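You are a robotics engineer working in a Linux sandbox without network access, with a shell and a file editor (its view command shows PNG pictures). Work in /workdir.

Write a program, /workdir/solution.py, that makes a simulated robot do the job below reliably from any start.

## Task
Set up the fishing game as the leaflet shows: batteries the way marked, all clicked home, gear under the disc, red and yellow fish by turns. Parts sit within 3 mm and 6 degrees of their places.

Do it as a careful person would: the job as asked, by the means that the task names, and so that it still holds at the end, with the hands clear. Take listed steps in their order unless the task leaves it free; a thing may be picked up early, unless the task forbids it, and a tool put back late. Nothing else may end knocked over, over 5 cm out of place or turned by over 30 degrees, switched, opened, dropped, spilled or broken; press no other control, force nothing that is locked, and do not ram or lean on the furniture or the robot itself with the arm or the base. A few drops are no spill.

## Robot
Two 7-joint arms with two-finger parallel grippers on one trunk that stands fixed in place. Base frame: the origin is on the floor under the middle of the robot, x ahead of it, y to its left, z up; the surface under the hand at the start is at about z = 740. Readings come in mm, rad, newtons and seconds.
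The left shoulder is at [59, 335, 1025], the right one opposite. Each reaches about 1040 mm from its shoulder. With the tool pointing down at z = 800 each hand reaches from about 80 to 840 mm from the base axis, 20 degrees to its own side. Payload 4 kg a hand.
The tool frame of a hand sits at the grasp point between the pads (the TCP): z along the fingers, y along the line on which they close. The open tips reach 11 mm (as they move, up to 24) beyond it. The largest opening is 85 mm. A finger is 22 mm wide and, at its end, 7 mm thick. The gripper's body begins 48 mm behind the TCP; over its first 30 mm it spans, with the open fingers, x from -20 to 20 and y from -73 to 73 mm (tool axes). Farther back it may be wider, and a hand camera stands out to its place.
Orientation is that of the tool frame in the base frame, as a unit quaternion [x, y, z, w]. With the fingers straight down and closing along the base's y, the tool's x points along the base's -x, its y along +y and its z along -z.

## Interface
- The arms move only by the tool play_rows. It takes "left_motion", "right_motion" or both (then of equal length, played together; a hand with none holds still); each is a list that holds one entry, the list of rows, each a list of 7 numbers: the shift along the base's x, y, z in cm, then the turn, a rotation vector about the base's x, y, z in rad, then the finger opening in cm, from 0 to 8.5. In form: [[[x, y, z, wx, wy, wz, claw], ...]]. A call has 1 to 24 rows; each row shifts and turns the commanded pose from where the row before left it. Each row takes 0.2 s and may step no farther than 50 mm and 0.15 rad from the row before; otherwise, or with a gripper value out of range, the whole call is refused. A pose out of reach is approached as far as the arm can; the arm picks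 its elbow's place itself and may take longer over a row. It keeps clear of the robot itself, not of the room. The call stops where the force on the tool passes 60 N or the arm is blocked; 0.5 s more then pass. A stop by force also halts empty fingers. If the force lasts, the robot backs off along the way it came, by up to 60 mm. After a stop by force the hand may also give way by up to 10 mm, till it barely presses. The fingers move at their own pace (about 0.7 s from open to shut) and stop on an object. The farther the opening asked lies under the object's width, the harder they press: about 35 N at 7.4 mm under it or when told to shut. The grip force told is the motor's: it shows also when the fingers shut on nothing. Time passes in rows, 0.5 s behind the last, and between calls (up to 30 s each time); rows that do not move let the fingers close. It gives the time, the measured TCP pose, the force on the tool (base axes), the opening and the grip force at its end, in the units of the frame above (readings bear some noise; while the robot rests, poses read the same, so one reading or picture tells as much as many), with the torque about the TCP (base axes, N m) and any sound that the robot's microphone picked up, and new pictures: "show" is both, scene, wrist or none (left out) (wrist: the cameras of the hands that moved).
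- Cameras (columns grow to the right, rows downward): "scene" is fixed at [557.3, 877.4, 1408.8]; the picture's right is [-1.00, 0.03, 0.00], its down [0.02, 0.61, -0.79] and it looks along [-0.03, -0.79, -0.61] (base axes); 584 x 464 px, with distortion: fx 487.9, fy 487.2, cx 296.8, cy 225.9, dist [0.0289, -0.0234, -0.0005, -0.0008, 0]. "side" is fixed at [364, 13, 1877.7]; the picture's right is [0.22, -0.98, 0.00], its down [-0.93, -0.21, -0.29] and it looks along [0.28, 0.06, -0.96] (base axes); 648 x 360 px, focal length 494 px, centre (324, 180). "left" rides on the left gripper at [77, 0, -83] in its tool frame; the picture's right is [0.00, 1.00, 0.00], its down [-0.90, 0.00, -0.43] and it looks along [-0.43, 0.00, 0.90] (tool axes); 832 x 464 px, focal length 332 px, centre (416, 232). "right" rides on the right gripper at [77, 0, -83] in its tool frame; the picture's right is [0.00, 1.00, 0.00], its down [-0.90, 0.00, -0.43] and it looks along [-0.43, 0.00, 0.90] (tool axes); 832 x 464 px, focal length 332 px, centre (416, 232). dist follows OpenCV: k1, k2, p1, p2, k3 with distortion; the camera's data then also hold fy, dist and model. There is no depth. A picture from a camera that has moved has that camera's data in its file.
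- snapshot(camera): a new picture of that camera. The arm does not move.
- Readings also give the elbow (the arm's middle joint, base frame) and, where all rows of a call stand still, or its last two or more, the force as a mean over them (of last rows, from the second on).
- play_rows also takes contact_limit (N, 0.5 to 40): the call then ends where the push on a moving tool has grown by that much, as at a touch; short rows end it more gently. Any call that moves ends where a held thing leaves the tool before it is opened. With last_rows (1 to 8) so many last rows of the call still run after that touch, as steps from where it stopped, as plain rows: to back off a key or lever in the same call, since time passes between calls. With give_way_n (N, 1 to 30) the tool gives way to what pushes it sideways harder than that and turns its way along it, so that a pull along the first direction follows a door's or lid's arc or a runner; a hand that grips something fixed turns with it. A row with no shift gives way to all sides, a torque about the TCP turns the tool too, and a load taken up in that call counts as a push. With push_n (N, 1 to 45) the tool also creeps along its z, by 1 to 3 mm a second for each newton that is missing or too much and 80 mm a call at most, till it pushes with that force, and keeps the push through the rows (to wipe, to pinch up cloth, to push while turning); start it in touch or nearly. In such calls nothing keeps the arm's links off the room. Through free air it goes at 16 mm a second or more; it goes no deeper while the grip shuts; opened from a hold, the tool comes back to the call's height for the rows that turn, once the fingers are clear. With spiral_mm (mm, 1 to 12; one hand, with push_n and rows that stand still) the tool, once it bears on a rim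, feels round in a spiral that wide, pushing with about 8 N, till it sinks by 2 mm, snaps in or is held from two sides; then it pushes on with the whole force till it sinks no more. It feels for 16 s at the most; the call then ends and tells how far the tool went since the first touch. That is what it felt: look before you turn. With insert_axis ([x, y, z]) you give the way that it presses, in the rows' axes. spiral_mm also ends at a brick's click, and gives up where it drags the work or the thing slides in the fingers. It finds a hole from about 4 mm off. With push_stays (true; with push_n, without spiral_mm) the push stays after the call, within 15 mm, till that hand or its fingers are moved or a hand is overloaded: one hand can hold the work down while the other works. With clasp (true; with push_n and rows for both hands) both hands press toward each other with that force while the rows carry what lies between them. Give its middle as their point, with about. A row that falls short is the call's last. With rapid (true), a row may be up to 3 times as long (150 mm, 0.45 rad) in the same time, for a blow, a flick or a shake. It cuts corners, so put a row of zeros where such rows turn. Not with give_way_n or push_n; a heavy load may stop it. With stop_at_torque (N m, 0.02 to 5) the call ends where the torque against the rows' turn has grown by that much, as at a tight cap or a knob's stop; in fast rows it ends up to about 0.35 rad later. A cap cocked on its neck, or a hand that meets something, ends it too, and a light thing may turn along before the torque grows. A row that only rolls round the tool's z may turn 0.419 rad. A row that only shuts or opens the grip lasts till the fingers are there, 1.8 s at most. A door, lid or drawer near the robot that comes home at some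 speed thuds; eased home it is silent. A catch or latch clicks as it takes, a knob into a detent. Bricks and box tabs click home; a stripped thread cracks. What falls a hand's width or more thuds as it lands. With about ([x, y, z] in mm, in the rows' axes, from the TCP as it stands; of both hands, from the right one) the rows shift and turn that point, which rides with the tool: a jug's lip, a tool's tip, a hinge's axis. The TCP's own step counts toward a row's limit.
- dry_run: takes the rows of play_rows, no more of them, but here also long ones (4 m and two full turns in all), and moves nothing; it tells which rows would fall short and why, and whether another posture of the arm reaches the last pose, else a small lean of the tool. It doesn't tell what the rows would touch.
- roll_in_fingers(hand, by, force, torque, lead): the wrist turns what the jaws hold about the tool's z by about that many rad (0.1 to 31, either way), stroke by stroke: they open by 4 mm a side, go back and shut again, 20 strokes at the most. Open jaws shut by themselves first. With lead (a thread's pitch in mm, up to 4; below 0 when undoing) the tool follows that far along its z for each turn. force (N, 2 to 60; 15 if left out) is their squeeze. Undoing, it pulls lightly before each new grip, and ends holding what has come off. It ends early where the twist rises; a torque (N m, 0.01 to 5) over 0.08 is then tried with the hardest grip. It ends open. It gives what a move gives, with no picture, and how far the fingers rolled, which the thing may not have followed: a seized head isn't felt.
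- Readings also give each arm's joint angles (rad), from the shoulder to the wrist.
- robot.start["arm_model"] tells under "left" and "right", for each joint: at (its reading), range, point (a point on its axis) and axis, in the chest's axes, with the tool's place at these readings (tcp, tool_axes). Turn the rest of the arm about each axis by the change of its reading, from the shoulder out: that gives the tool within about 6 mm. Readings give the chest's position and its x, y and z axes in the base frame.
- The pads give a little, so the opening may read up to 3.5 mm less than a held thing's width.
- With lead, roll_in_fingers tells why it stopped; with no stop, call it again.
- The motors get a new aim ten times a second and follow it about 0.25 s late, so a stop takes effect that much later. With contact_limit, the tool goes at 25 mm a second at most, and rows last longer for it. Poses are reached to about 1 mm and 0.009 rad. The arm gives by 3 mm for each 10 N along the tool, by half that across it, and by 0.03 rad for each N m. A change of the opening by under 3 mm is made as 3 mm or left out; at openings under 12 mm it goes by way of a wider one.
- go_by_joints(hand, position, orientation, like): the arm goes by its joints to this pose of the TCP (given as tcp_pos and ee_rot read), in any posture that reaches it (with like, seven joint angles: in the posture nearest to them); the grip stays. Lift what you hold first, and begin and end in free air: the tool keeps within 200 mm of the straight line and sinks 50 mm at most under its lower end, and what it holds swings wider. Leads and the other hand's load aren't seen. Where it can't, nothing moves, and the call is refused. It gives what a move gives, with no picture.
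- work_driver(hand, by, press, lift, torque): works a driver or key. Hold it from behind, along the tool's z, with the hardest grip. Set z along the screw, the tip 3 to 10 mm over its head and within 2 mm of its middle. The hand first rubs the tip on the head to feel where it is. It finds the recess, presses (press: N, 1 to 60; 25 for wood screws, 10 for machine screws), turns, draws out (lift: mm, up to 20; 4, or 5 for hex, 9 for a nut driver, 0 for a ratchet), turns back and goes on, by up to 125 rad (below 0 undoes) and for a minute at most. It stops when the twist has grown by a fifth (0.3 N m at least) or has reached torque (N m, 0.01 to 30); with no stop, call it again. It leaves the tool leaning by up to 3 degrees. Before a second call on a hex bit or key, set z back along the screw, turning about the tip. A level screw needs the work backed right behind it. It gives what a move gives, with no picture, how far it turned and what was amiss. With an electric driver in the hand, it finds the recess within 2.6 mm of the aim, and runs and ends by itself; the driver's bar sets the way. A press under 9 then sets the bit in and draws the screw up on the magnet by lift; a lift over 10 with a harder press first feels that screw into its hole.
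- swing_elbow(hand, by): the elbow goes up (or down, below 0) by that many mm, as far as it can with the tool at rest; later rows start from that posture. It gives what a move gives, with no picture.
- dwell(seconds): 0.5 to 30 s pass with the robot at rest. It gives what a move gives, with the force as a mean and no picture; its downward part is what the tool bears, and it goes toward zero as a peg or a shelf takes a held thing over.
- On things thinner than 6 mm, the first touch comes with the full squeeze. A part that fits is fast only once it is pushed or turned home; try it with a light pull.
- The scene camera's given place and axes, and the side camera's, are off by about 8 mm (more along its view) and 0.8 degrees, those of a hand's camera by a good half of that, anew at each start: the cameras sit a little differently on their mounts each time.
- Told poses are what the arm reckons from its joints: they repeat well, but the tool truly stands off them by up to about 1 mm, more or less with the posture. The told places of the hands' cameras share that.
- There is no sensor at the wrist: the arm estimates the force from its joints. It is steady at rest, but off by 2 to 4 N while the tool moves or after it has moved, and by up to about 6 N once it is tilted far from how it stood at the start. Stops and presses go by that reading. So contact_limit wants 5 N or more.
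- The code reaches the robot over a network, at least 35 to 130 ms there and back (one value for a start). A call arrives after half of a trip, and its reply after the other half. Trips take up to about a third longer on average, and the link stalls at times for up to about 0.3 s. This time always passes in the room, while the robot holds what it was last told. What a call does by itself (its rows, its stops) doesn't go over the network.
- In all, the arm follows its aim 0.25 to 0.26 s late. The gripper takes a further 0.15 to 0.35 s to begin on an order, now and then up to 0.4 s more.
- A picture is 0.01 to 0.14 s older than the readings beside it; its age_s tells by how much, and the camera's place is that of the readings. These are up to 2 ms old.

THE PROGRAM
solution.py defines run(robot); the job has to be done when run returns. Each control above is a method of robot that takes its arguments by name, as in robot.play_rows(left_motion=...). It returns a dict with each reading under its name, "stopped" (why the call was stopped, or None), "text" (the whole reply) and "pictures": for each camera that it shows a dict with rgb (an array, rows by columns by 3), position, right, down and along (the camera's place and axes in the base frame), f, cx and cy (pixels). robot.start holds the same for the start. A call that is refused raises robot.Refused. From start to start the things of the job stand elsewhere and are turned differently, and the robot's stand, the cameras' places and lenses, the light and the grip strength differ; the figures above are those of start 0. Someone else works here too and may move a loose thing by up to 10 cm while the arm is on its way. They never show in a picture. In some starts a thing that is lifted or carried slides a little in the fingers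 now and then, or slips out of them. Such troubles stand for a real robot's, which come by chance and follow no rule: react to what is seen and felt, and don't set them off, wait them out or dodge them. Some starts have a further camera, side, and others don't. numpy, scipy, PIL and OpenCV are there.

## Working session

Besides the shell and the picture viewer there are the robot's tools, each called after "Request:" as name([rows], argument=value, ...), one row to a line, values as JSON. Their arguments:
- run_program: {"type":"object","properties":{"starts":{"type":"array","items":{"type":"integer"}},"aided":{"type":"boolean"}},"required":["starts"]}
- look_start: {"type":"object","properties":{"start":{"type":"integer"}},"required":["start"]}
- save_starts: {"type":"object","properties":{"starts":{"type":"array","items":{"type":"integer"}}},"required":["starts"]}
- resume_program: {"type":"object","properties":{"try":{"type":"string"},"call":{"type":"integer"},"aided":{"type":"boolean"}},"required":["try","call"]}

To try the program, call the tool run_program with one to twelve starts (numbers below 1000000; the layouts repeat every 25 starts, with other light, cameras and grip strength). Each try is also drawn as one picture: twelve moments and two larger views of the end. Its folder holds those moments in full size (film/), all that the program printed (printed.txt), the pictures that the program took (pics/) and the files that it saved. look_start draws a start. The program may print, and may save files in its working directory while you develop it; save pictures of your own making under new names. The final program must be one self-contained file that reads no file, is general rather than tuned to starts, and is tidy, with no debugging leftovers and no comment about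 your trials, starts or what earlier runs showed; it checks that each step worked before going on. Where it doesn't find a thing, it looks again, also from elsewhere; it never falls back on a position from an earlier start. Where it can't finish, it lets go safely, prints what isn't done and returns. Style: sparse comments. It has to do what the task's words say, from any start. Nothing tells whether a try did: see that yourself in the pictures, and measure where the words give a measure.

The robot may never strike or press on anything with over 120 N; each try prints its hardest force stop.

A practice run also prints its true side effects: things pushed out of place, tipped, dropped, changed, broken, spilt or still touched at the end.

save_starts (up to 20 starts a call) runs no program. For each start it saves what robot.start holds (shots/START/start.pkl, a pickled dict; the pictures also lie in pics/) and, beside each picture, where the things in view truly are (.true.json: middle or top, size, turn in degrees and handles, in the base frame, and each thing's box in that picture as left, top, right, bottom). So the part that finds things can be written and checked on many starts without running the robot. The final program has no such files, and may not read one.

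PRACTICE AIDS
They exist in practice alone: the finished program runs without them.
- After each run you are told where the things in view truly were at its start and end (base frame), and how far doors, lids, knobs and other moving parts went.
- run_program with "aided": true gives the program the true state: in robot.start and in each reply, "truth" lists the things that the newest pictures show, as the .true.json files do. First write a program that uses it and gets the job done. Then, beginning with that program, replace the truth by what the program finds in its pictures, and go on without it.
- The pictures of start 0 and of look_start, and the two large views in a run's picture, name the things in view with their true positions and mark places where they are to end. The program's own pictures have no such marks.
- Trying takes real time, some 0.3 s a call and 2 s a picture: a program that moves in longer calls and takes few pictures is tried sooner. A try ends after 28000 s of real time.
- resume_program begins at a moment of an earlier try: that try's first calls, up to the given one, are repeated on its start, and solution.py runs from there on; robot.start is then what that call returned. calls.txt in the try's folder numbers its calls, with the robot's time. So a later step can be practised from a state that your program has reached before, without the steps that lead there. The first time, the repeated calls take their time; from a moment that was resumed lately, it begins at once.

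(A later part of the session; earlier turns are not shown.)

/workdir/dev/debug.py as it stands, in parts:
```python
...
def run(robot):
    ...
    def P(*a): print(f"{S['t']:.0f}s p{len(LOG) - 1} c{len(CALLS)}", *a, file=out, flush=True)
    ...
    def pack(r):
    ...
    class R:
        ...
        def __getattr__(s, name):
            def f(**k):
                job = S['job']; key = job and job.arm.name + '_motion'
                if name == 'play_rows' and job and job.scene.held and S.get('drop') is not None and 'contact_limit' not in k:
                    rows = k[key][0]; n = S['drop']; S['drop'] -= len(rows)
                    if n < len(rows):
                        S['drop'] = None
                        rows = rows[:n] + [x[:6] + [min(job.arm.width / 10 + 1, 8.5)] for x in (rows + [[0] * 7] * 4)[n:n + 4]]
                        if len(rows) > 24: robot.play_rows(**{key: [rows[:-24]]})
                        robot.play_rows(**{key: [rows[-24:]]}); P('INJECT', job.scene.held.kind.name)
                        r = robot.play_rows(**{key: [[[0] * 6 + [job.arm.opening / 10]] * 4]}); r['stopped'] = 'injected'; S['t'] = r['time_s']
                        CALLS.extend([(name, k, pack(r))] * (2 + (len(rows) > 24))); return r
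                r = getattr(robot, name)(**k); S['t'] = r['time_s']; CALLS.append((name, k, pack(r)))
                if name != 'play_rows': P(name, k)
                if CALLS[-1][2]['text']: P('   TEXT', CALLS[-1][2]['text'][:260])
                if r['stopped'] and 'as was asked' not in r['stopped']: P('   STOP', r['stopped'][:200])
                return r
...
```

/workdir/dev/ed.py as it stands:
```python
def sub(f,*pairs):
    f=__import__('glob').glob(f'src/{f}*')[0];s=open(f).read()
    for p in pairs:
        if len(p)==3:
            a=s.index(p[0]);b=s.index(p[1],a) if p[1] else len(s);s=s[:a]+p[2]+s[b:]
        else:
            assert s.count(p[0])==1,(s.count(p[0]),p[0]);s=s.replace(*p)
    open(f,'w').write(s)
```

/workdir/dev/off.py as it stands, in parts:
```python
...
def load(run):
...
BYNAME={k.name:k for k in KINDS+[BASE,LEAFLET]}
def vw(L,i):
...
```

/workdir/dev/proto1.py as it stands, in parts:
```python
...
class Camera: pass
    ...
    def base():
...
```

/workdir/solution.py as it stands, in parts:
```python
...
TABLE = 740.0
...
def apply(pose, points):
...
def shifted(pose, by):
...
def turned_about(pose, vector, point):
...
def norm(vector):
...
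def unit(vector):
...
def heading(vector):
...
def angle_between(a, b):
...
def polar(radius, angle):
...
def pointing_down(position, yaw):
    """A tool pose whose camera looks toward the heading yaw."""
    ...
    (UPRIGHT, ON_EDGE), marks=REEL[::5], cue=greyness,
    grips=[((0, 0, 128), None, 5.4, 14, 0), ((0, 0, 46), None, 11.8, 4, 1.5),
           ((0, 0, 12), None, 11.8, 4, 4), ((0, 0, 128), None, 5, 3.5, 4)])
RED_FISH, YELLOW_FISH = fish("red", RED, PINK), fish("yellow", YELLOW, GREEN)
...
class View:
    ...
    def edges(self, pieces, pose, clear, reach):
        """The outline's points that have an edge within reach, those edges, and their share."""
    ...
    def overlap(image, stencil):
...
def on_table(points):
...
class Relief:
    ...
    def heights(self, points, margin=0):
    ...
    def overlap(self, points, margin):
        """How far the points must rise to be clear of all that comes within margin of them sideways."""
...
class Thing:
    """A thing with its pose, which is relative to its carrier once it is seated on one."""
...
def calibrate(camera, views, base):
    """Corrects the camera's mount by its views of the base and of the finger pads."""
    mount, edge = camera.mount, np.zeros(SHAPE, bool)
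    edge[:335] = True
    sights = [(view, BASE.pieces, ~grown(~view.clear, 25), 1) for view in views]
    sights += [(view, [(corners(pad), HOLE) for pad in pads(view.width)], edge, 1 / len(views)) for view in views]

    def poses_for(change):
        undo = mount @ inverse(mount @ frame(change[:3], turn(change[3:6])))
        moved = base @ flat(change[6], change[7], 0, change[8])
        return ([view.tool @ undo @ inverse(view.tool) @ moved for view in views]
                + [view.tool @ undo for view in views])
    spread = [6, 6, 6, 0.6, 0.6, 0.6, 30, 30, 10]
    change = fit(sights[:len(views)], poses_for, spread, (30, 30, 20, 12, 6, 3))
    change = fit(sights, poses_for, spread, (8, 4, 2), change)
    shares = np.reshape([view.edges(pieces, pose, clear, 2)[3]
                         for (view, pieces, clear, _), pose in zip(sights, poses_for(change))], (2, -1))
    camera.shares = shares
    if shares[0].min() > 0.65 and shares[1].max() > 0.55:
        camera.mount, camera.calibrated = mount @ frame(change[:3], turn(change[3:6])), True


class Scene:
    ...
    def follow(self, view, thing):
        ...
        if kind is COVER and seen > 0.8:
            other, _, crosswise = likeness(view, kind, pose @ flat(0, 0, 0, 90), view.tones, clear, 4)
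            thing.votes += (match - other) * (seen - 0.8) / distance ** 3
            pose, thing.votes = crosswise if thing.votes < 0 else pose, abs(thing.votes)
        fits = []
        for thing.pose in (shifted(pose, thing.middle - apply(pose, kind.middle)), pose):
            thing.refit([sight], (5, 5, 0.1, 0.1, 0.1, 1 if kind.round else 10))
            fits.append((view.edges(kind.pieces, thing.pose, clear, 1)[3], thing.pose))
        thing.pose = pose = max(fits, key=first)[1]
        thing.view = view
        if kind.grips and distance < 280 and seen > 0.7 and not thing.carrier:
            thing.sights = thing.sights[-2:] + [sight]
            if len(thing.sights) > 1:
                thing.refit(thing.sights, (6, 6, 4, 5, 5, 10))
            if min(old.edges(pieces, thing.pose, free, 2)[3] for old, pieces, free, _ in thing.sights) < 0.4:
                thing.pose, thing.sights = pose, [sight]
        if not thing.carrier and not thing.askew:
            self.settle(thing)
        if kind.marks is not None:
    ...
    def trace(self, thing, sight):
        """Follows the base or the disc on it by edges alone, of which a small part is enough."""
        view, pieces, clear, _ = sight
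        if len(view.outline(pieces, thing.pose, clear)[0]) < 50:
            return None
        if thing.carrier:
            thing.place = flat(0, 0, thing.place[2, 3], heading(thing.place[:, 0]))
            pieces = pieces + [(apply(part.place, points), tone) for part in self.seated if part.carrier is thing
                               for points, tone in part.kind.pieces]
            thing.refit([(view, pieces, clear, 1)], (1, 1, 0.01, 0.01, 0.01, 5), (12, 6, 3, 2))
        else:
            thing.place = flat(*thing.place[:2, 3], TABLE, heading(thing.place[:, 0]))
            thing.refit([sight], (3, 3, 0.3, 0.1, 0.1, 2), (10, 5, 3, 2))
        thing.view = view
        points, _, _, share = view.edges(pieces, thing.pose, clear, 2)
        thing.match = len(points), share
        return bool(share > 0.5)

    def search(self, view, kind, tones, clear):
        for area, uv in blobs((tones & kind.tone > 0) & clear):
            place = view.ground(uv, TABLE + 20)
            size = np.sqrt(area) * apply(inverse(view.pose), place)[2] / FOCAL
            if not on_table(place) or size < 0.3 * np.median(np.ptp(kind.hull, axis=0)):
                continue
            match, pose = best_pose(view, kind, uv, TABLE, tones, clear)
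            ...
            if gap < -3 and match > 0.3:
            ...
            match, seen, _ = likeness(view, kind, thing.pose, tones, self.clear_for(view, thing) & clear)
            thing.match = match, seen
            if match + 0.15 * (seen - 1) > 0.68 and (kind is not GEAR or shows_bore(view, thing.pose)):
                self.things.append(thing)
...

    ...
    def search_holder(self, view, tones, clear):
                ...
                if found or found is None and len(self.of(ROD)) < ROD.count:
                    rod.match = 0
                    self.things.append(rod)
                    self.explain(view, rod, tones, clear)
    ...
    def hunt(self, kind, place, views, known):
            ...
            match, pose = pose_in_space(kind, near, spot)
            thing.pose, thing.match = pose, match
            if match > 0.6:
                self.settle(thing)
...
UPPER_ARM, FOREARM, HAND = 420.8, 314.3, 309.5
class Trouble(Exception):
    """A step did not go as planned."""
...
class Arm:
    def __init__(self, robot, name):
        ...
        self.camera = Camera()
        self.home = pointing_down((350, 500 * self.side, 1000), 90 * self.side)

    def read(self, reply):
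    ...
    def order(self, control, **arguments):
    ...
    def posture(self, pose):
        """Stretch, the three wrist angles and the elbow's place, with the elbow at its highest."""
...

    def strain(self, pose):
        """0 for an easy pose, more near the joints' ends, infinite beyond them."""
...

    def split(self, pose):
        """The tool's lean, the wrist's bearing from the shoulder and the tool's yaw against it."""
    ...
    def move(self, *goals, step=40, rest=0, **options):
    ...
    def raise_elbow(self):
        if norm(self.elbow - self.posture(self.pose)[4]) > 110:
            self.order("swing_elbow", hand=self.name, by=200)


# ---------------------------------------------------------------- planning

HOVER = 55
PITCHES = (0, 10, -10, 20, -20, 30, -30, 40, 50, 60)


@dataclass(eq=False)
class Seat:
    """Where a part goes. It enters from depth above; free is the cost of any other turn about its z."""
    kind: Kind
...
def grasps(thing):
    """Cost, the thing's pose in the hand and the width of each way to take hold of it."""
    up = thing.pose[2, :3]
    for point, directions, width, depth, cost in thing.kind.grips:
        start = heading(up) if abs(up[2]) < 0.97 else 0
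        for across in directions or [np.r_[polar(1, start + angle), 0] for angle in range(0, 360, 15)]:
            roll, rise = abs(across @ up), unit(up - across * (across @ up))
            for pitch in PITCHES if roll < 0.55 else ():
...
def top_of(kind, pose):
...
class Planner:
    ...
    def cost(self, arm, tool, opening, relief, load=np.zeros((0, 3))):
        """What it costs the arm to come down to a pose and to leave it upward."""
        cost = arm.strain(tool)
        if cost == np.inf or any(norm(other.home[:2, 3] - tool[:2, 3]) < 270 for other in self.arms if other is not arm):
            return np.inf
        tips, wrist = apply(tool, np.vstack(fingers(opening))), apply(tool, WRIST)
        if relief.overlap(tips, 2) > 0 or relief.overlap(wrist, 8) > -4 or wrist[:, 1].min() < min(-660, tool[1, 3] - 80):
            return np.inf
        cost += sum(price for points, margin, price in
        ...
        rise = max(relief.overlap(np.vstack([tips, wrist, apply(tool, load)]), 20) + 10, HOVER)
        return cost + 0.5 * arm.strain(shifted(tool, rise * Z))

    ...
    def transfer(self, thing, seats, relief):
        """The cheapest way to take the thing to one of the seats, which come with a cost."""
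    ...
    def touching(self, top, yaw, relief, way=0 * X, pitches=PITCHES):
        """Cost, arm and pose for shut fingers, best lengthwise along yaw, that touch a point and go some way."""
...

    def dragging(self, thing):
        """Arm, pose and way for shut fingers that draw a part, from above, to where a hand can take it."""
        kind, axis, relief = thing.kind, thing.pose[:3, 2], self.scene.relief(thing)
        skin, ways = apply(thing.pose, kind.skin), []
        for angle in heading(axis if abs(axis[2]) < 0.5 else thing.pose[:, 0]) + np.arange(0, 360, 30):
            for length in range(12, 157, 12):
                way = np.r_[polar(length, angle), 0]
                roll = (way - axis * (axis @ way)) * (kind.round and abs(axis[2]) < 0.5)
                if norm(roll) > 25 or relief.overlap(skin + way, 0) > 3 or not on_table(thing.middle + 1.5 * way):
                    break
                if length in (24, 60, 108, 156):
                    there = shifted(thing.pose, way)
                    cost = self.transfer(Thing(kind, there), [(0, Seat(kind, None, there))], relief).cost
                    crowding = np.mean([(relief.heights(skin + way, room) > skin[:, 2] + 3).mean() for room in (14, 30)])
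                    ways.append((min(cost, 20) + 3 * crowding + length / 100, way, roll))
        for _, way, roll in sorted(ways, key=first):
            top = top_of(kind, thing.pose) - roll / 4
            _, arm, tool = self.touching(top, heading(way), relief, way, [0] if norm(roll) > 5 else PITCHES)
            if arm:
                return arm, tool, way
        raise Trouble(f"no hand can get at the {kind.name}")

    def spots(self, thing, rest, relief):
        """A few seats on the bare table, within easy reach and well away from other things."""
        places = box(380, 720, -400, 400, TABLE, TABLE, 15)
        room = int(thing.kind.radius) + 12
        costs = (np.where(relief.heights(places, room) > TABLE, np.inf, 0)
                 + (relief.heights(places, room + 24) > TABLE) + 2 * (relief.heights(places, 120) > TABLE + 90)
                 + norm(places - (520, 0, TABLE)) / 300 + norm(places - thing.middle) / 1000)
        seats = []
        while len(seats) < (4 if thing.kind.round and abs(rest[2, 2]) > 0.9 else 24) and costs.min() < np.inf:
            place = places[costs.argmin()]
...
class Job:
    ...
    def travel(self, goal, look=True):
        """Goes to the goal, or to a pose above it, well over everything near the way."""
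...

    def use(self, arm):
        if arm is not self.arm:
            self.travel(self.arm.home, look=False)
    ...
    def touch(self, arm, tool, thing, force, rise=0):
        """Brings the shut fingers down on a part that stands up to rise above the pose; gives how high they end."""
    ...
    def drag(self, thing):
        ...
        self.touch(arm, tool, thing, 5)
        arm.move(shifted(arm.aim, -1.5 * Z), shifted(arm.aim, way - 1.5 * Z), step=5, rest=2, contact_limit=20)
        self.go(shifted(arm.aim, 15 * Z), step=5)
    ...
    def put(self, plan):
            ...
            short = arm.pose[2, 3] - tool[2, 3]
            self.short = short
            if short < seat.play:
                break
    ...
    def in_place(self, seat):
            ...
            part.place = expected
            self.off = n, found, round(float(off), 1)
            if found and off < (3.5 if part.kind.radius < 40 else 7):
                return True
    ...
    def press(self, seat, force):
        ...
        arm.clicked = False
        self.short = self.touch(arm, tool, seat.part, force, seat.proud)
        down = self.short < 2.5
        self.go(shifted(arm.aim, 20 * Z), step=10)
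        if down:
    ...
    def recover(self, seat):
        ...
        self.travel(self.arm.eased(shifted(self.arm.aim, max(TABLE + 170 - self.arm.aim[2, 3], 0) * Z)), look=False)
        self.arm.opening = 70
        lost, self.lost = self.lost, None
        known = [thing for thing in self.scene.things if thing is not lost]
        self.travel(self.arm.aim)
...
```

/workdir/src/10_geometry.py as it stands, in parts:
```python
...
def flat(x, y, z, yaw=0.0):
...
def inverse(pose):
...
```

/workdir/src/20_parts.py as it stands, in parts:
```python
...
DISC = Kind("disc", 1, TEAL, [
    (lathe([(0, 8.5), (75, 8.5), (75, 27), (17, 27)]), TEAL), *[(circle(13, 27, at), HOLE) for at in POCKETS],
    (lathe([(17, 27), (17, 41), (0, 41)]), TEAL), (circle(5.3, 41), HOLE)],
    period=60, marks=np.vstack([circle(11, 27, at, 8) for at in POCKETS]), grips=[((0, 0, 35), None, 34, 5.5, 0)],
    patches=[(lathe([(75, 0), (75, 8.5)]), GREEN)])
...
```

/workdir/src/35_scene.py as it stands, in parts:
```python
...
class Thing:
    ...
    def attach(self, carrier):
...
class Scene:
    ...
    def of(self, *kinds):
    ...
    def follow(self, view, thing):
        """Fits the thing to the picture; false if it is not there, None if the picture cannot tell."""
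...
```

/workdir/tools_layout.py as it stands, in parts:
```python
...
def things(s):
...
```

```bash
cd /workdir && cp -r src tmp/src_c && cat > tmp/e.py <<'EOF'
exec(open('dev/ed.py').read())
sub('20',
 ("""    grips=[((0, 0, 128), None, 5.4, 14, 0), ((0, 0, 46), None, 11.8, 4, 1.5),
""","""    grips=[((0, 0, 128), None, 5.4, 14, 0), ((0, 0, 46), None, 11.8, 4, 1.5), ((0, 0, 40), None, 11.8, 2.3, 4),
"""))
sub('35',
 ("    camera.shares = shares\n",""),
 ("        thing.match = len(points), share\n","        thing.match = len(points), share  # dbg\n"),
 ("        points, _, _, share = view.edges(pieces, thing.pose, clear, 2)\n","        points, _, _, share = view.edges(pieces, thing.pose, clear, 2)  # dbg\n"),
 ("        return bool(share > 0.5)\n","        return bool(view.edges(pieces, thing.pose, clear, 2)[3] > 0.5)\n"),
 ("            thing.match = match, seen\n","            thing.match = np.round([match, seen], 2)  # dbg\n"),
 ("                    rod.match = 0\n",""),
 ("            thing.pose, thing.match = pose, match\n","            thing.pose = pose\n            thing.match = round(match, 2)  # dbg\n"))
sub('40',
 ("        self.home = pointing_down((350, 500 * self.side, 1000), 90 * self.side)\n",
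  "        self.usual_joints = self.joints\n        self.home = pointing_down((420, 510 * self.side, 980), 90 * self.side)\n"),
 ('''    def strain(self, pose):''','''    def split(self''','''    def shoulder_lean(self, pose):
        """How far the upper arm leans toward the wrist; the shoulder flips over where it leans back."""
        upper = unit(self.posture(pose)[4] - self.shoulder)
        return 90 - angle_between(upper, (pose[:3, 3] - HAND * pose[:3, 2] - self.shoulder) * (1, 1, 0))

    def strain(self, pose, limit=1):
        """0 for an easy pose, more near the joints' ends, infinite beyond them."""
        stretch, twist, bend, roll, _ = self.posture(pose)
        near = np.array([(stretch - 685) / 40, (300 - stretch) / 45, (abs(twist) - 45) / 35,
                         (bend - 95) / 17, (32 - bend) / 20, (abs(roll) - 140) / 25])
        if near.max() > limit or self.shoulder_lean(pose) < 11 / limit ** 2:
            return np.inf
        return float((np.maximum(near, 0) ** 2).sum())

    def eased(self, pose):
        """The pose, leaning just enough for the wrist to be neither too far nor too near."""
        axis = unit(np.cross(pose[:3, 3] - self.shoulder, Z))
        for _ in range(40):
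            stretch, _, bend, _, _ = self.posture(pose)
            way = 1 if stretch > 726 or bend > 113 else -1 if self.shoulder_lean(pose) < 10 else 0
            if not way:
                break
            pose = turned_about(pose, way * axis, pose[:3, 3])
        return pose

'''),
 ("""            self.order("swing_elbow", hand=self.name, by=200)
""","""            self.order("swing_elbow", hand=self.name, by=200)

    @property
    def flipped(self):
        return max(abs(self.joints[[0, 2, 4]])) > 115 or self.joints[5] < 0

    def unwind(self):
        orientation = Rotation.from_matrix(self.pose[:3, :3]).as_quat()
        self.order("go_by_joints", hand=self.name, position=self.pose[:3, 3].tolist(), orientation=orientation.tolist(),
                   like=np.radians(self.usual_joints).tolist())
        self.aim = self.pose
"""))
sub('50',
 ("""        start = heading(up) if abs(up[2]) < 0.97 else 0
        for across in directions or [np.r_[polar(1, start + angle), 0] for angle in range(0, 360, 15)]:
""","""        for across in directions or [np.r_[polar(1, angle), 0] for angle in angles]:
"""),
 ("""    up = thing.pose[2, :3]
""","""    up, angles = thing.pose[2, :3], np.arange(0, 360, 15)
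    if abs(up[2]) < 0.97:
        angles = heading(up) + np.r_[angles, -10, -5, 5, 10, 170, 175, 185, 190]
"""),
 ("""        cost = arm.strain(tool)
""","""        limit, tip_room, wrist_room = (1, 0, 4) if self.scene.held else (0.92, 2, 8)
        cost = arm.strain(tool, limit)
"""),
 ("""        if relief.overlap(tips, 2) > 0 or relief.overlap(wrist, 8) > -4 or wrist[:, 1].min() < min(-660, tool[1, 3] - 80):
""","""        if (relief.overlap(tips, tip_room) > 1 - tip_room / 2 or relief.overlap(wrist, wrist_room) > 4 - wrist_room
                or wrist[:, 1].min() < min(-668, tool[1, 3] - 88) + wrist_room):
"""),
 ("arm.strain(shifted(tool, rise * Z))","min(arm.strain(shifted(tool, rise * Z)), 4 if self.scene.held else np.inf)"),
 ("    def dragging(self","    def spots(",'''    def dragging(self, thing):
        """Arm, pose and way for shut fingers that draw a part, by its top or from behind, to a better place."""
        kind, axis, relief = thing.kind, thing.pose[:3, 2], self.scene.relief(thing)
        skin, ways = apply(thing.pose, kind.skin), []
        for angle in heading(axis if abs(axis[2]) < 0.5 else thing.pose[:, 0]) + np.arange(0, 360, 30):
            for length in range(12, 157, 12):
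                way = np.r_[polar(length, angle), 0]
                if relief.overlap(skin + way, 0) > 3 or not on_table(thing.middle + 1.5 * way):
                    break
                if length in (24, 60, 108, 156):
                    there = shifted(thing.pose, way)
                    cost = self.transfer(Thing(kind, there), [(0, Seat(kind, None, there))], relief).cost
                    crowding = np.mean([relief.heights(skin + way, room) > skin[:, 2] + 3 for room in (14, 30)])
                    remote = norm(thing.middle + way - HANDY) / 50
                    ways.append((min(cost, 12) + 3 * crowding + remote + length / 100, way))
        for _, way in sorted(ways, key=first):
            roll = (way - axis * (axis @ way)) * (kind.round and abs(axis[2]) < 0.5)
            arm = None
            if norm(roll) < 25:
                top, rise = top_of(kind, thing.pose) - roll / 4, -1.5
                _, arm, tool = self.touching(top, heading(way), relief, way, [0] if norm(roll) > 5 else PITCHES)
            if not arm and norm(roll) > 0.8 * norm(way):
                behind, rise = unit(way) * (6 + np.ptp(skin[:, 2])), 6
                foot = np.r_[(skin.mean(0) - behind)[:2], skin[:, 2].min() + 1]
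                way = way + behind / 2
                _, arm, tool = self.touching(foot, heading(way), relief, way)
            if arm:
                return arm, tool, way + rise * Z
        raise Trouble(f"no hand can get at the {kind.name}")

'''),
 ("norm(places - (520, 0, TABLE))","norm(places - HANDY)"),
 ("HOVER = 55\n","HOVER = 55\nHANDY = np.array([520, 0, TABLE])\n"))
sub('60',
 ("arm.move(shifted(arm.aim, -1.5 * Z), shifted(arm.aim, way - 1.5 * Z), step=5","arm.move(shifted(arm.aim, way * Z), shifted(arm.aim, way), step=5"),
 ("            self.short = short\n","            self.short = short  # dbg\n"),
 ("        n = 0\n","        n = 0  # dbg\n"),("            n += 1\n","            n += 1  # dbg\n"),
 ("round(float(off), 1)\n","round(float(off), 1)  # dbg\n"),
 ("""        self.short = self.touch(arm, tool, seat.part, force, seat.proud)
        down = self.short < 2.5
""","""        down = self.touch(arm, tool, seat.part, force, seat.proud) < 2.5
        self.short = arm.pose[2, 3] - tool[2, 3]  # dbg
"""),
 ("""        self.arm.opening = 70
""","""        self.arm.opening = 70
        self.mend_posture()
"""),
 ("""    def use(self, arm):
""","""    def mend_posture(self):
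        arm, here = self.arm, self.arm.aim
        if arm.flipped:
            with suppress(Trouble):
                self.travel(pointing_down((430, 320 * arm.side, 1040), 0), look=False)
            arm.unwind()
            self.travel(arm.eased(pointing_down(here[:3, 3], 0)), look=False)

    def use(self, arm):
"""))
s=open('dev/debug.py').read()
a=s.index("                        rows = rows[:n] + [x");b=s.index("                r = getattr(robot, name)")
s=s[:a]+'''                        wide = min(job.arm.width / 10 + 2.2, 8.5)
                        rows = rows[:n] + [x[:6] + [wide] for x in (rows[n:n + 4] + [[0] * 7] * 6)[:6]]
                        if len(rows) > 24: robot.play_rows(**{key: [rows[:-24]]})
                        robot.play_rows(**{key: [rows[-24:]]}); P('INJECT', job.scene.held.kind.name)
                        r = robot.play_rows(**{key: [[[0] * 6 + [job.arm.opening / 10]] * 4]}); r['stopped'] = 'injected'; S['t'] = r['time_s']
                        CALLS.extend([(name, k, pack(r))] * (2 + (len(rows) > 24))); return r
'''+s[b:]
s=s.replace("if CALLS[-1][2]['text']: P(","if CALLS[-1][2]['text'] and name != 'swing_elbow': P(").replace("if name != 'play_rows': P(name, k)","if name != 'play_rows': P('   ' + name, np.degrees(r[k['hand'] + '_joint angles']).round())")
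open('dev/debug.py','w').write(s)
EOF
python tmp/e.py && cat > build.sh <<'EOF'
#!/bin/bash
cd /workdir
if [ "$1" != final ]; then cat src/*.py dev/debug.py > solution.py; echo "DROPS = dict(${1:-})" >> solution.py
else cat src/*.py | grep -v '# dbg$' > solution.py; fi
python3 -m py_compile solution.py && wc -l solution.py
EOF
./build.sh && time python dev/plan.py 0 25
```

```text
1887 solution.py
0 15s battery:5.7r,1.4l 
   cover ['INF [ 803. -195.  740.] y108 t0']
1 4s
2 3s
3 4s
4 4s
5 5s
6 4s
7 6s
8 4s
9 4s
10 7s
11 5s
12 5s
13 10s gear:6.3r,1.8r
14 5s
15 6s
16 5s
17 4s
18 7s battery:11.1r,0.6r
19 6s
20 5s
21 6s
22 7s
23 6s
24 5s
real	2m21.182s
user	2m55.803s
sys	0m2.914s
```

Request:
run_program(starts=[107,222], aided=true)

```text
start 107: the program ran to its end; ended at 613 s after 242 calls; force stops 0; side effects: none; picture: runs/016_start107/film.png
truly, at the start (base frame, mm): fishing game base middle [632.0, 19.0, 776.0], turned 90.0 degrees; drive gear middle [540.0, -332.0, 745.0], turned 146.0 degrees; pond disc middle [498.0, 322.0, 760.0], turned -103.0 degrees; red toy fish middle [753.0, 235.0, 760.0], turned 51.0 degrees; yellow toy fish middle [675.0, 190.0, 760.0], turned 93.0 degrees; red toy fish middle [771.0, 387.0, 760.0], turned 57.0 degrees; yellow toy fish middle [530.0, 502.0, 760.0], turned -172.0 degrees; red toy fish middle [576.0, 525.0, 760.0], turned 96.0 degrees; yellow toy fish middle [572.0, 458.0, 760.0], turned 93.0 degrees; toy fishing rod middle [695.0, -203.0, 820.0], turned -111.0 degrees; toy fishing rod middle [674.0, -255.0, 820.0], turned -111.0 degrees; round battery middle [488.0, 28.0, 753.0], turned 159.0 degrees; round battery middle [639.0, -398.0, 753.0], turned 53.0 degrees; battery cover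 middle [429.0, -69.0, 758.0], turned -50.0 degrees; hub cap middle [460.0, -168.0, 749.0], turned 113.0 degrees; parts holder middle [637.0, -210.0, 760.0], turned -111.0 degrees
truly, at the end (base frame, mm): fishing game base middle [632.0, 19.0, 776.0], turned 90.0 degrees; drive gear middle [632.0, 35.0, 765.0], turned -179.0 degrees; pond disc middle [632.0, -23.0, 783.0], turned -90.0 degrees; red toy fish middle [585.0, -50.0, 795.0], turned 88.0 degrees; yellow toy fish middle [585.0, 4.0, 795.0], turned 89.0 degrees; red toy fish middle [679.0, -51.0, 795.0], turned 89.0 degrees; yellow toy fish middle [679.0, 4.0, 795.0], turned 118.0 degrees; red toy fish middle [632.0, 31.0, 795.0], turned 88.0 degrees; yellow toy fish middle [632.0, -78.0, 795.0], turned 89.0 degrees; toy fishing rod middle [693.0, 123.0, 830.0], turned -104.0 degrees; toy fishing rod middle [568.0, 120.0, 830.0], turned -4.0 degrees; round battery middle [617.0, 109.0, 773.0], turned 91.0 degrees; round battery middle [647.0, 109.0, 773.0], turned 90.0 degrees; battery cover middle [632.0, 109.0, 786.0], turned -90.0 degrees; hub cap middle [632.0, -23.0, 814.0], turned 118.0 degrees; parts holder middle [637.0, -211.0, 760.0], turned -111.0 degrees

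start 222: the program ran to its end; ended at 692 s after 255 calls; force stops 0; side effects: none; picture: runs/016_start222/film.png
truly, at the start (base frame, mm): fishing game base middle [575.0, -18.0, 776.0], turned 174.0 degrees; drive gear middle [443.0, -262.0, 745.0], turned 92.0 degrees; pond disc middle [480.0, 206.0, 760.0], turned -11.0 degrees; red toy fish middle [729.0, 129.0, 760.0], turned -154.0 degrees; yellow toy fish middle [707.0, 228.0, 760.0], turned 133.0 degrees; red toy fish middle [746.0, 302.0, 760.0], turned -119.0 degrees; yellow toy fish middle [468.0, 419.0, 760.0], turned 152.0 degrees; red toy fish middle [605.0, 391.0, 760.0], turned 141.0 degrees; yellow toy fish middle [675.0, 300.0, 760.0], turned 94.0 degrees; toy fishing rod middle [664.0, -199.0, 820.0], turned -85.0 degrees; toy fishing rod middle [669.0, -255.0, 820.0], turned -85.0 degrees; round battery middle [767.0, -261.0, 753.0], turned 85.0 degrees; round battery middle [436.0, -152.0, 753.0], turned 54.0 degrees; battery cover middle [665.0, -428.0, 758.0], turned -136.0 degrees; hub cap middle [844.0, -353.0, 749.0], turned -133.0 degrees; parts holder middle [615.0, -232.0, 760.0], turned -85.0 degrees
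truly, at the end (base frame, mm): fishing game base middle [576.0, -18.0, 776.0], turned 174.0 degrees; drive gear middle [560.0, -16.0, 765.0], turned -96.0 degrees; pond disc middle [617.0, -23.0, 783.0], turned -7.0 degrees; red toy fish middle [639.0, -73.0, 795.0], turned 169.0 degrees; yellow toy fish middle [585.0, -67.0, 795.0], turned 168.0 degrees; red toy fish middle [649.0, 20.0, 795.0], turned 174.0 degrees; yellow toy fish middle [671.0, -29.0, 795.0], turned 179.0 degrees; red toy fish middle [564.0, -18.0, 795.0], turned 82.0 degrees; yellow toy fish middle [597.0, 26.0, 795.0], turned 172.0 degrees; toy fishing rod middle [466.0, -68.0, 830.0], turned 164.0 degrees; toy fishing rod middle [480.0, 59.0, 830.0], turned 151.0 degrees; round battery middle [488.0, 6.0, 773.0], turned 174.0 degrees; battery cover middle [486.0, -9.0, 786.0], turned 173.0 degrees; hub cap middle [617.0, -23.0, 814.0], turned -128.0 degrees; parts holder middle [615.0, -232.0, 760.0], turned -85.0 degrees; fishing game leaflet middle [945.0, -21.0, 873.0], turned -92.0 degrees
The red fish does not sit in its place.
CRASH ^^^
  File "solution.py", line 1841, in g
    if not hasattr(e, 'told'): e.told = 1; P('TROUBLE in', name, e, pp(s.arm.pose), 'w', s.arm.width)
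                                                                       ^^^^^
AttributeError: 'Planner' object has no attribute 'arm'. Did you mean: 'arms'?
```

```bash
cd /workdir && N=20 python dev/sum.py '016*'; tail -32 runs/016_start222/out.txt | grep -v '^ ' | cut -c1-220; grep -n "fish" runs/016_start222/out.txt | grep -v scene | cut -c1-200 | head -30
```

```text
016_start107 613s p101 c242 END done 14 TABLE 0 shorts ['1.8'] lined 14 press 4
016_start222 692s p113 c255 END done 20 TABLE 0 shorts ['1.6'] lined 14 press 4
     176s p28 c62    held SLID [-0.   0.   5.5] 0.0 [486.4  -8.8 823.7] yaw -6 tilt 0 TRUE d[ 0.4  0.2 -0.3] yaw 174.0 tilt 0
     180s p29 c64    held SLID [-0.   0.   5.5] 0.0 [486.   -9.1 799.8] yaw -7 tilt 0 TRUE d[-0.  -0.1 -0.2] yaw 173.0 tilt 0
     632s p104 c244  in_place False red fish (4, True, 5.0)
     652s p107 c248   HUNT red fish [564. -12. 795.] (0s)
         if not hasattr(e, 'told'): e.told = 1; P('TROUBLE in', name, e, pp(s.arm.pose), 'w', s.arm.width)
     AttributeError: 'Planner' object has no attribute 'arm'. Did you mean: 'arms'?
AttributeError: 'Planner' object has no attribute 'arm'. Did you mean: 'arms'?

692s p113 c255 END
81:328s p52 c124   plan red fish 0.5 (0.5s) left w 24 [605.  390.3 782. ] yaw 91 tilt 0 -> seat [563.4 -16.6 817. ] yaw 158 tilt 0 | thing [605.  390.3 740. ] yaw 106 tilt 0 TRUE d[ 0.  -0.7 -0. ] yaw
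82:338s p53 c126   plan red fish 0.2 (0.1s) left w 24 [605.3 390.8 782. ] yaw 96 tilt 0 -> seat [563.4 -16.6 817. ] yaw 38 tilt 0 | thing [605.3 390.8 740. ] yaw -129 tilt 0 TRUE d[ 0.3 -0.2 -0. ] yaw
88:366s p58 c139  put red fish short -0.8 TRUE d[-1.2 -1.1  0.1] yaw 83.0 tilt 0
89:366s p58 c139  in_place True red fish (1, True, 0.8)
90:366s p58 c139 DONE red fish cpu 3
91:366s p58 c139   plan red fish 0.8 (1.3s) left w 24 [726.9 128.1 783.1] yaw 151 tilt 10 -> seat [638.6 -72.2 818.2] yaw 114 tilt 10 | thing [728.2 127.4 740. ] yaw -149 tilt 0 TRUE d[-0.8 -1.6  0. ]
92:373s p59 c140   plan red fish 0.4 (0.1s) left w 24 [726.4 128.9 783.1] yaw 149 tilt 10 -> seat [637.1 -72.5 818.3] yaw 113 tilt 10 | thing [727.7 128.1 740. ] yaw -151 tilt 0 TRUE d[-1.3 -0.9 -0. ]
98:400s p64 c153  put red fish short -1.4 TRUE d[-0.4 -0.3  0. ] yaw 170.0 tilt 0
99:400s p64 c153  in_place True red fish (1, True, 0.5)
100:400s p64 c153 DONE red fish cpu 4
101:400s p64 c153   plan red fish 0.6 (0.2s) left w 24 [745.8 300.8 782.1] yaw 119 tilt 0 -> seat [648.8  19.7 817. ] yaw 54 tilt 0 | thing [745.8 300.8 740. ] yaw -121 tilt 0 TRUE d[-0.2 -1.2  0. ] y
102:406s p65 c154   plan red fish 0.2 (0.1s) left w 24 [746.2 301.6 782. ] yaw 122 tilt 0 -> seat [648.8  19.7 817. ] yaw 54 tilt 0 | thing [746.2 301.6 740. ] yaw -118 tilt 0 TRUE d[ 0.2 -0.4 -0. ] y
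108:433s p70 c167  put red fish short -1.1 TRUE d[-0.1 -0.7  0.2] yaw 174.0 tilt 0
109:433s p70 c167  in_place True red fish (1, True, 0.5)
110:433s p70 c167 DONE red fish cpu 2
111:433s p70 c167   plan yellow fish 0.5 (0.4s) left w 24 [706.1 227.8 782.1] yaw 60 tilt 0 -> seat [584.4 -67.3 817.3] yaw 98 tilt 0 | thing [706.2 227.8 740. ] yaw 135 tilt 0 TRUE d[-0.8 -0.2  0. ] 
112:437s p71 c168   plan yellow fish 0.1 (0.1s) left w 24 [706.8 227.8 782. ] yaw 63 tilt 0 -> seat [584.4 -67.3 817.3] yaw 98 tilt 0 | thing [706.8 227.8 740. ] yaw 138 tilt 0 TRUE d[-0.2 -0.2 -0. ] 
118:465s p76 c181  put yellow fish short -1.2 TRUE d[-0.8 -1.5 -0. ] yaw 169.0 tilt 0
119:465s p76 c181  in_place True yellow fish (1, True, 0.4)
120:465s p76 c181 DONE yellow fish cpu 3
121:465s p76 c181   plan yellow fish 0.8 (1.6s) left w 24 [468.8 419.8 783. ] yaw 91 tilt 10 -> seat [670.  -28.  818.1] yaw 114 tilt 10 | thing [468.9 418.3 739.8] yaw 151 tilt 0 TRUE d[ 0.9 -0.7 -0.
122:472s p77 c182   plan yellow fish 0.5 (0.3s) left w 24 [469.  420.3 783.1] yaw 86 tilt 10 -> seat [670.  -28.  818.1] yaw 114 tilt 10 | thing [468.9 418.9 740. ] yaw 146 tilt 0 TRUE d[ 0.9 -0.2 -0.
128:500s p82 c195  put yellow fish short -0.6 TRUE d[-0.7 -3.2  0.1] yaw 180.0 tilt 0
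129:500s p82 c195  in_place True yellow fish (1, True, 2.2)
130:500s p82 c195 DONE yellow fish cpu 4
131:500s p82 c195   plan yellow fish 0.6 (0.2s) left w 24 [675.6 298.8 782.1] yaw 80 tilt 0 -> seat [596.2  25.9 817.1] yaw 157 tilt 0 | thing [675.6 298.8 740. ] yaw 95 tilt 0 TRUE d[ 0.6 -1.2  0. ] 
132:505s p83 c196   plan yellow fish 0.1 (0.1s) left w 24 [675.2 299.4 782. ] yaw 79 tilt 0 -> seat [596.2  25.9 817.1] yaw 157 tilt 0 | thing [675.2 299.4 740. ] yaw 94 tilt 0 TRUE d[ 0.2 -0.6 -0. ] 
138:533s p88 c209  put yellow fish short -1.0 TRUE d[-1.3 -1.1  0.1] yaw 172.0 tilt 0
139:533s p88 c209  in_place True yellow fish (1, True, 0.3)
140:533s p88 c209 DONE yellow fish cpu 3
```

View /workdir/runs/016_start222/film.png

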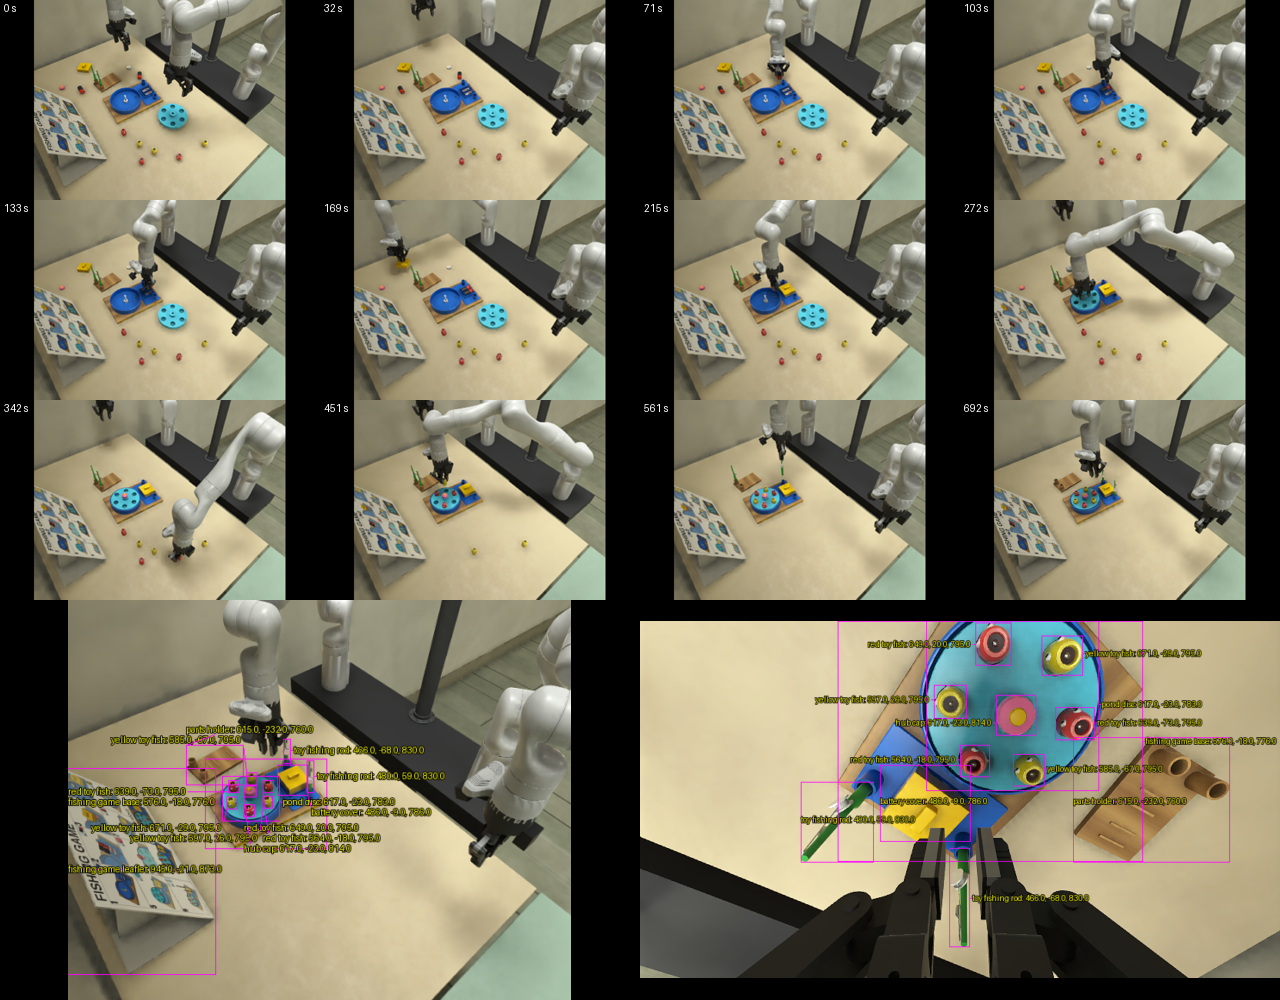

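```bash
cd /workdir && tail -42 runs/016_start222/out.txt | grep -v '^  ' | cut -c1-200; cat dev/disc.py; python dev/disc.py '016*222'; python dev/see.py 016_start222 1 - o 100 101 102 104
```

```text
During handling of the above exception, another exception occurred:

Traceback (most recent call last):
AttributeError: 'Planner' object has no attribute 'arm'. Did you mean: 'arms'?

692s p113 c255 END
exec(open('dev/off.py').read())
for run in sorted(g[5:] for a in sys.argv[1:] for g in glob.glob(f'runs/{a}')):
    L=load(run);o=[];last=None
    for i,l in enumerate(L):
        T={t['name']:t for t in l['truth'] or []}
        if 'pond disc' in T and 'fishing game base' in T and T['pond disc']['centre'][2]>770:
            d,b=T['pond disc'],T['fishing game base'];th=dict(l.get('things',[]))
            e=round(float(wrap(heading(th['disc'][:,0])-heading(th['base'][:,0]),60)),1) if 'disc' in th and 'base' in th else None
            k=(int(wrap(d['yaw']-b['yaw'],60)),int(d['centre'][2]))
            if k!=last: o.append(f"p{i}:{k}e{e}")
            last=k
    print(run,*o, [x.split()[1] for x in open(f'runs/{run}/out.txt') if 'DONE' in x][4:7])
016_start222 p42:(0, 872)e0.2 p43:(0, 839)e0.2 p44:(-1, 783)e-0.3 p58:(0, 783)e-0.1 p70:(-1, 783)e-0.2 p76:(0, 783)e0.5 p88:(-1, 783)e0.0 ['p44', 'p52', 'p58']
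```

View /workdir/tmp/a.png

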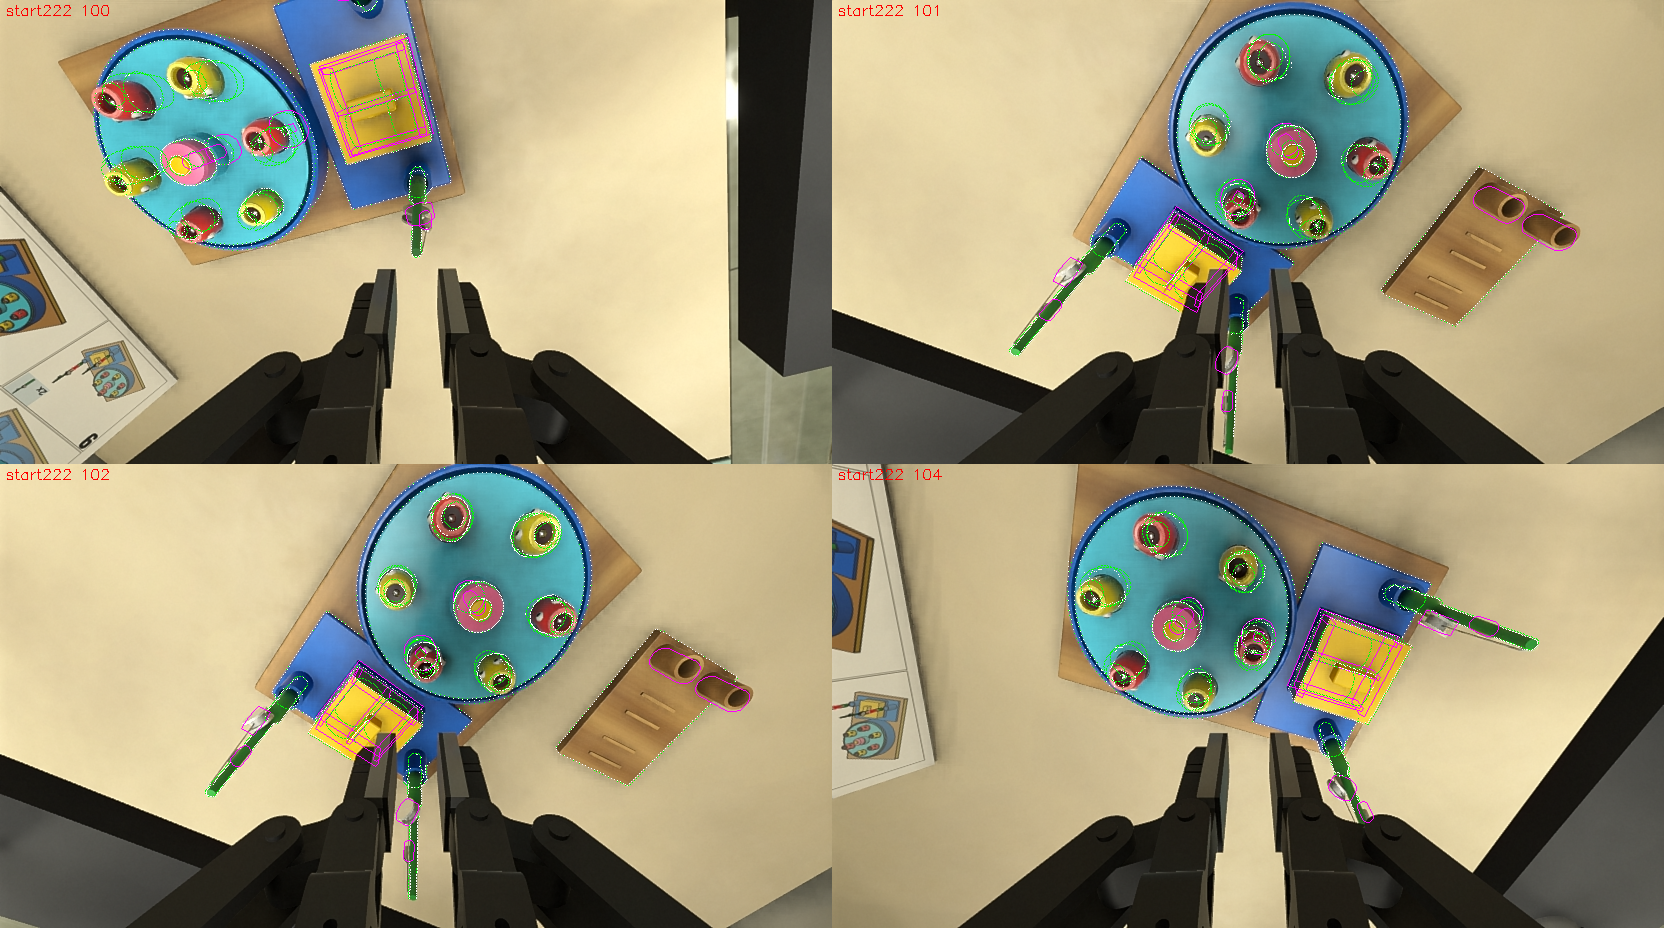

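```bash
cd /workdir && cat >> dev/off.py <<'EOF'
def scene_of(l):
    sc=Scene();base=dict(l['things'])['base'];sc.base.pose=base;sc.things.append(sc.base)
    for n,P in sorted(l['things'],key=lambda x:x[0]!='disc'):
        if n=='base': continue
        th=Thing(BYNAME[n],P);sc.things.append(th);q=apply(inverse(base),th.middle)
        if th.kind.grips and -80<q[0]<175 and abs(q[1])<85 and 20<q[2]<(95 if n in('rod','hub cap') else 60):
            th.attach(sc.of(DISC)[0] if 'fish' in n else sc.base);sc.seated.append(th)
    return sc
EOF
cat > tmp/t.py <<'EOF'
exec(open('dev/off.py').read())
L=load('016_start222')
for i in range(86,105):
    if 'things' not in L[i]: continue
    v=vw(L,i);sc=scene_of(L[i]);d=sc.of(DISC)[0];o=[round(heading(d.place[:,0]),1)]
    for s in (-6,-1,4):
        d.place=flat(0,0,23,s);v.depth={};r=sc.follow(v,d);o.append((r,round(heading(d.place[:,0]),1),np.round(getattr(d,'match',0),2).tolist()))
    print(i,*o)
EOF
python tmp/t.py | sed 's/np.float64//g'
```

```text
86 0.6 (True, (-1.0), [250.0, 0.51]) (True, (0.6), [162.0, 0.6]) (True, (-0.0), [222.0, 0.68])
87 0.3 (False, (-5.6), [138.0, 0.34]) (True, (0.2), [210.0, 0.55]) (True, (0.8), [257.0, 0.51])
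88 0.0 (False, (-6.6), [112.0, 0.46]) (False, (-0.3), [126.0, 0.44]) (False, (5.2), [111.0, 0.47])
89 0.0 (None, (-6.0), 0) (None, (-1.0), 0) (None, (4.0), 0)
91 0.0 (None, (-6.0), 0) (None, (-1.0), 0) (None, (4.0), 0)
92 -0.4 (True, (-3.7), [77.0, 0.89]) (True, (-0.0), [59.0, 0.75]) (True, (3.7), [55.0, 0.65])
93 -6.1 (True, (-4.1), [82.0, 0.77]) (False, (-6.0), [48.0, 0.48]) (None, (4.0), [48.0, 0.48])
94 -5.0 (None, (-6.0), 0) (None, (-1.0), 0) (True, (-1.4), [71.0, 0.61])
95 -7.9 (False, (-8.1), [104.0, 0.28]) (False, (-1.5), [110.0, 0.29]) (False, (1.9), [113.0, 0.33])
97 -15.3 (False, (-10.7), [72.0, 0.19]) (False, (-0.5), [102.0, 0.29]) (False, (1.5), [73.0, 0.23])
98 -13.1 (False, (-6.7), [101.0, 0.44]) (False, (0.4), [78.0, 0.38]) (False, (5.6), [106.0, 0.49])
99 -12.2 (False, (-7.7), [118.0, 0.39]) (False, (2.5), [101.0, 0.34]) (False, (6.2), [120.0, 0.43])
100 -8.5 (False, (-6.8), [102.0, 0.4]) (False, (-1.0), [86.0, 0.36]) (False, (5.9), [107.0, 0.44])
101 -6.9 (True, (-0.5), [199.0, 0.74]) (True, (-1.4), [129.0, 0.9]) (True, (3.6), [125.0, 0.94])
102 -2.3 (True, (-2.0), [149.0, 0.8]) (True, (-1.2), [125.0, 0.9]) (True, (-0.9), [144.0, 0.7])
103 -7.8 (True, (-7.4), [92.0, 0.65]) (True, (-4.9), [70.0, 0.51]) (True, (6.3), [78.0, 0.57])
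104 -6.1 (True, (-2.4), [149.0, 0.72]) (True, (1.2), [132.0, 0.68]) (True, (5.5), [127.0, 0.67])
```

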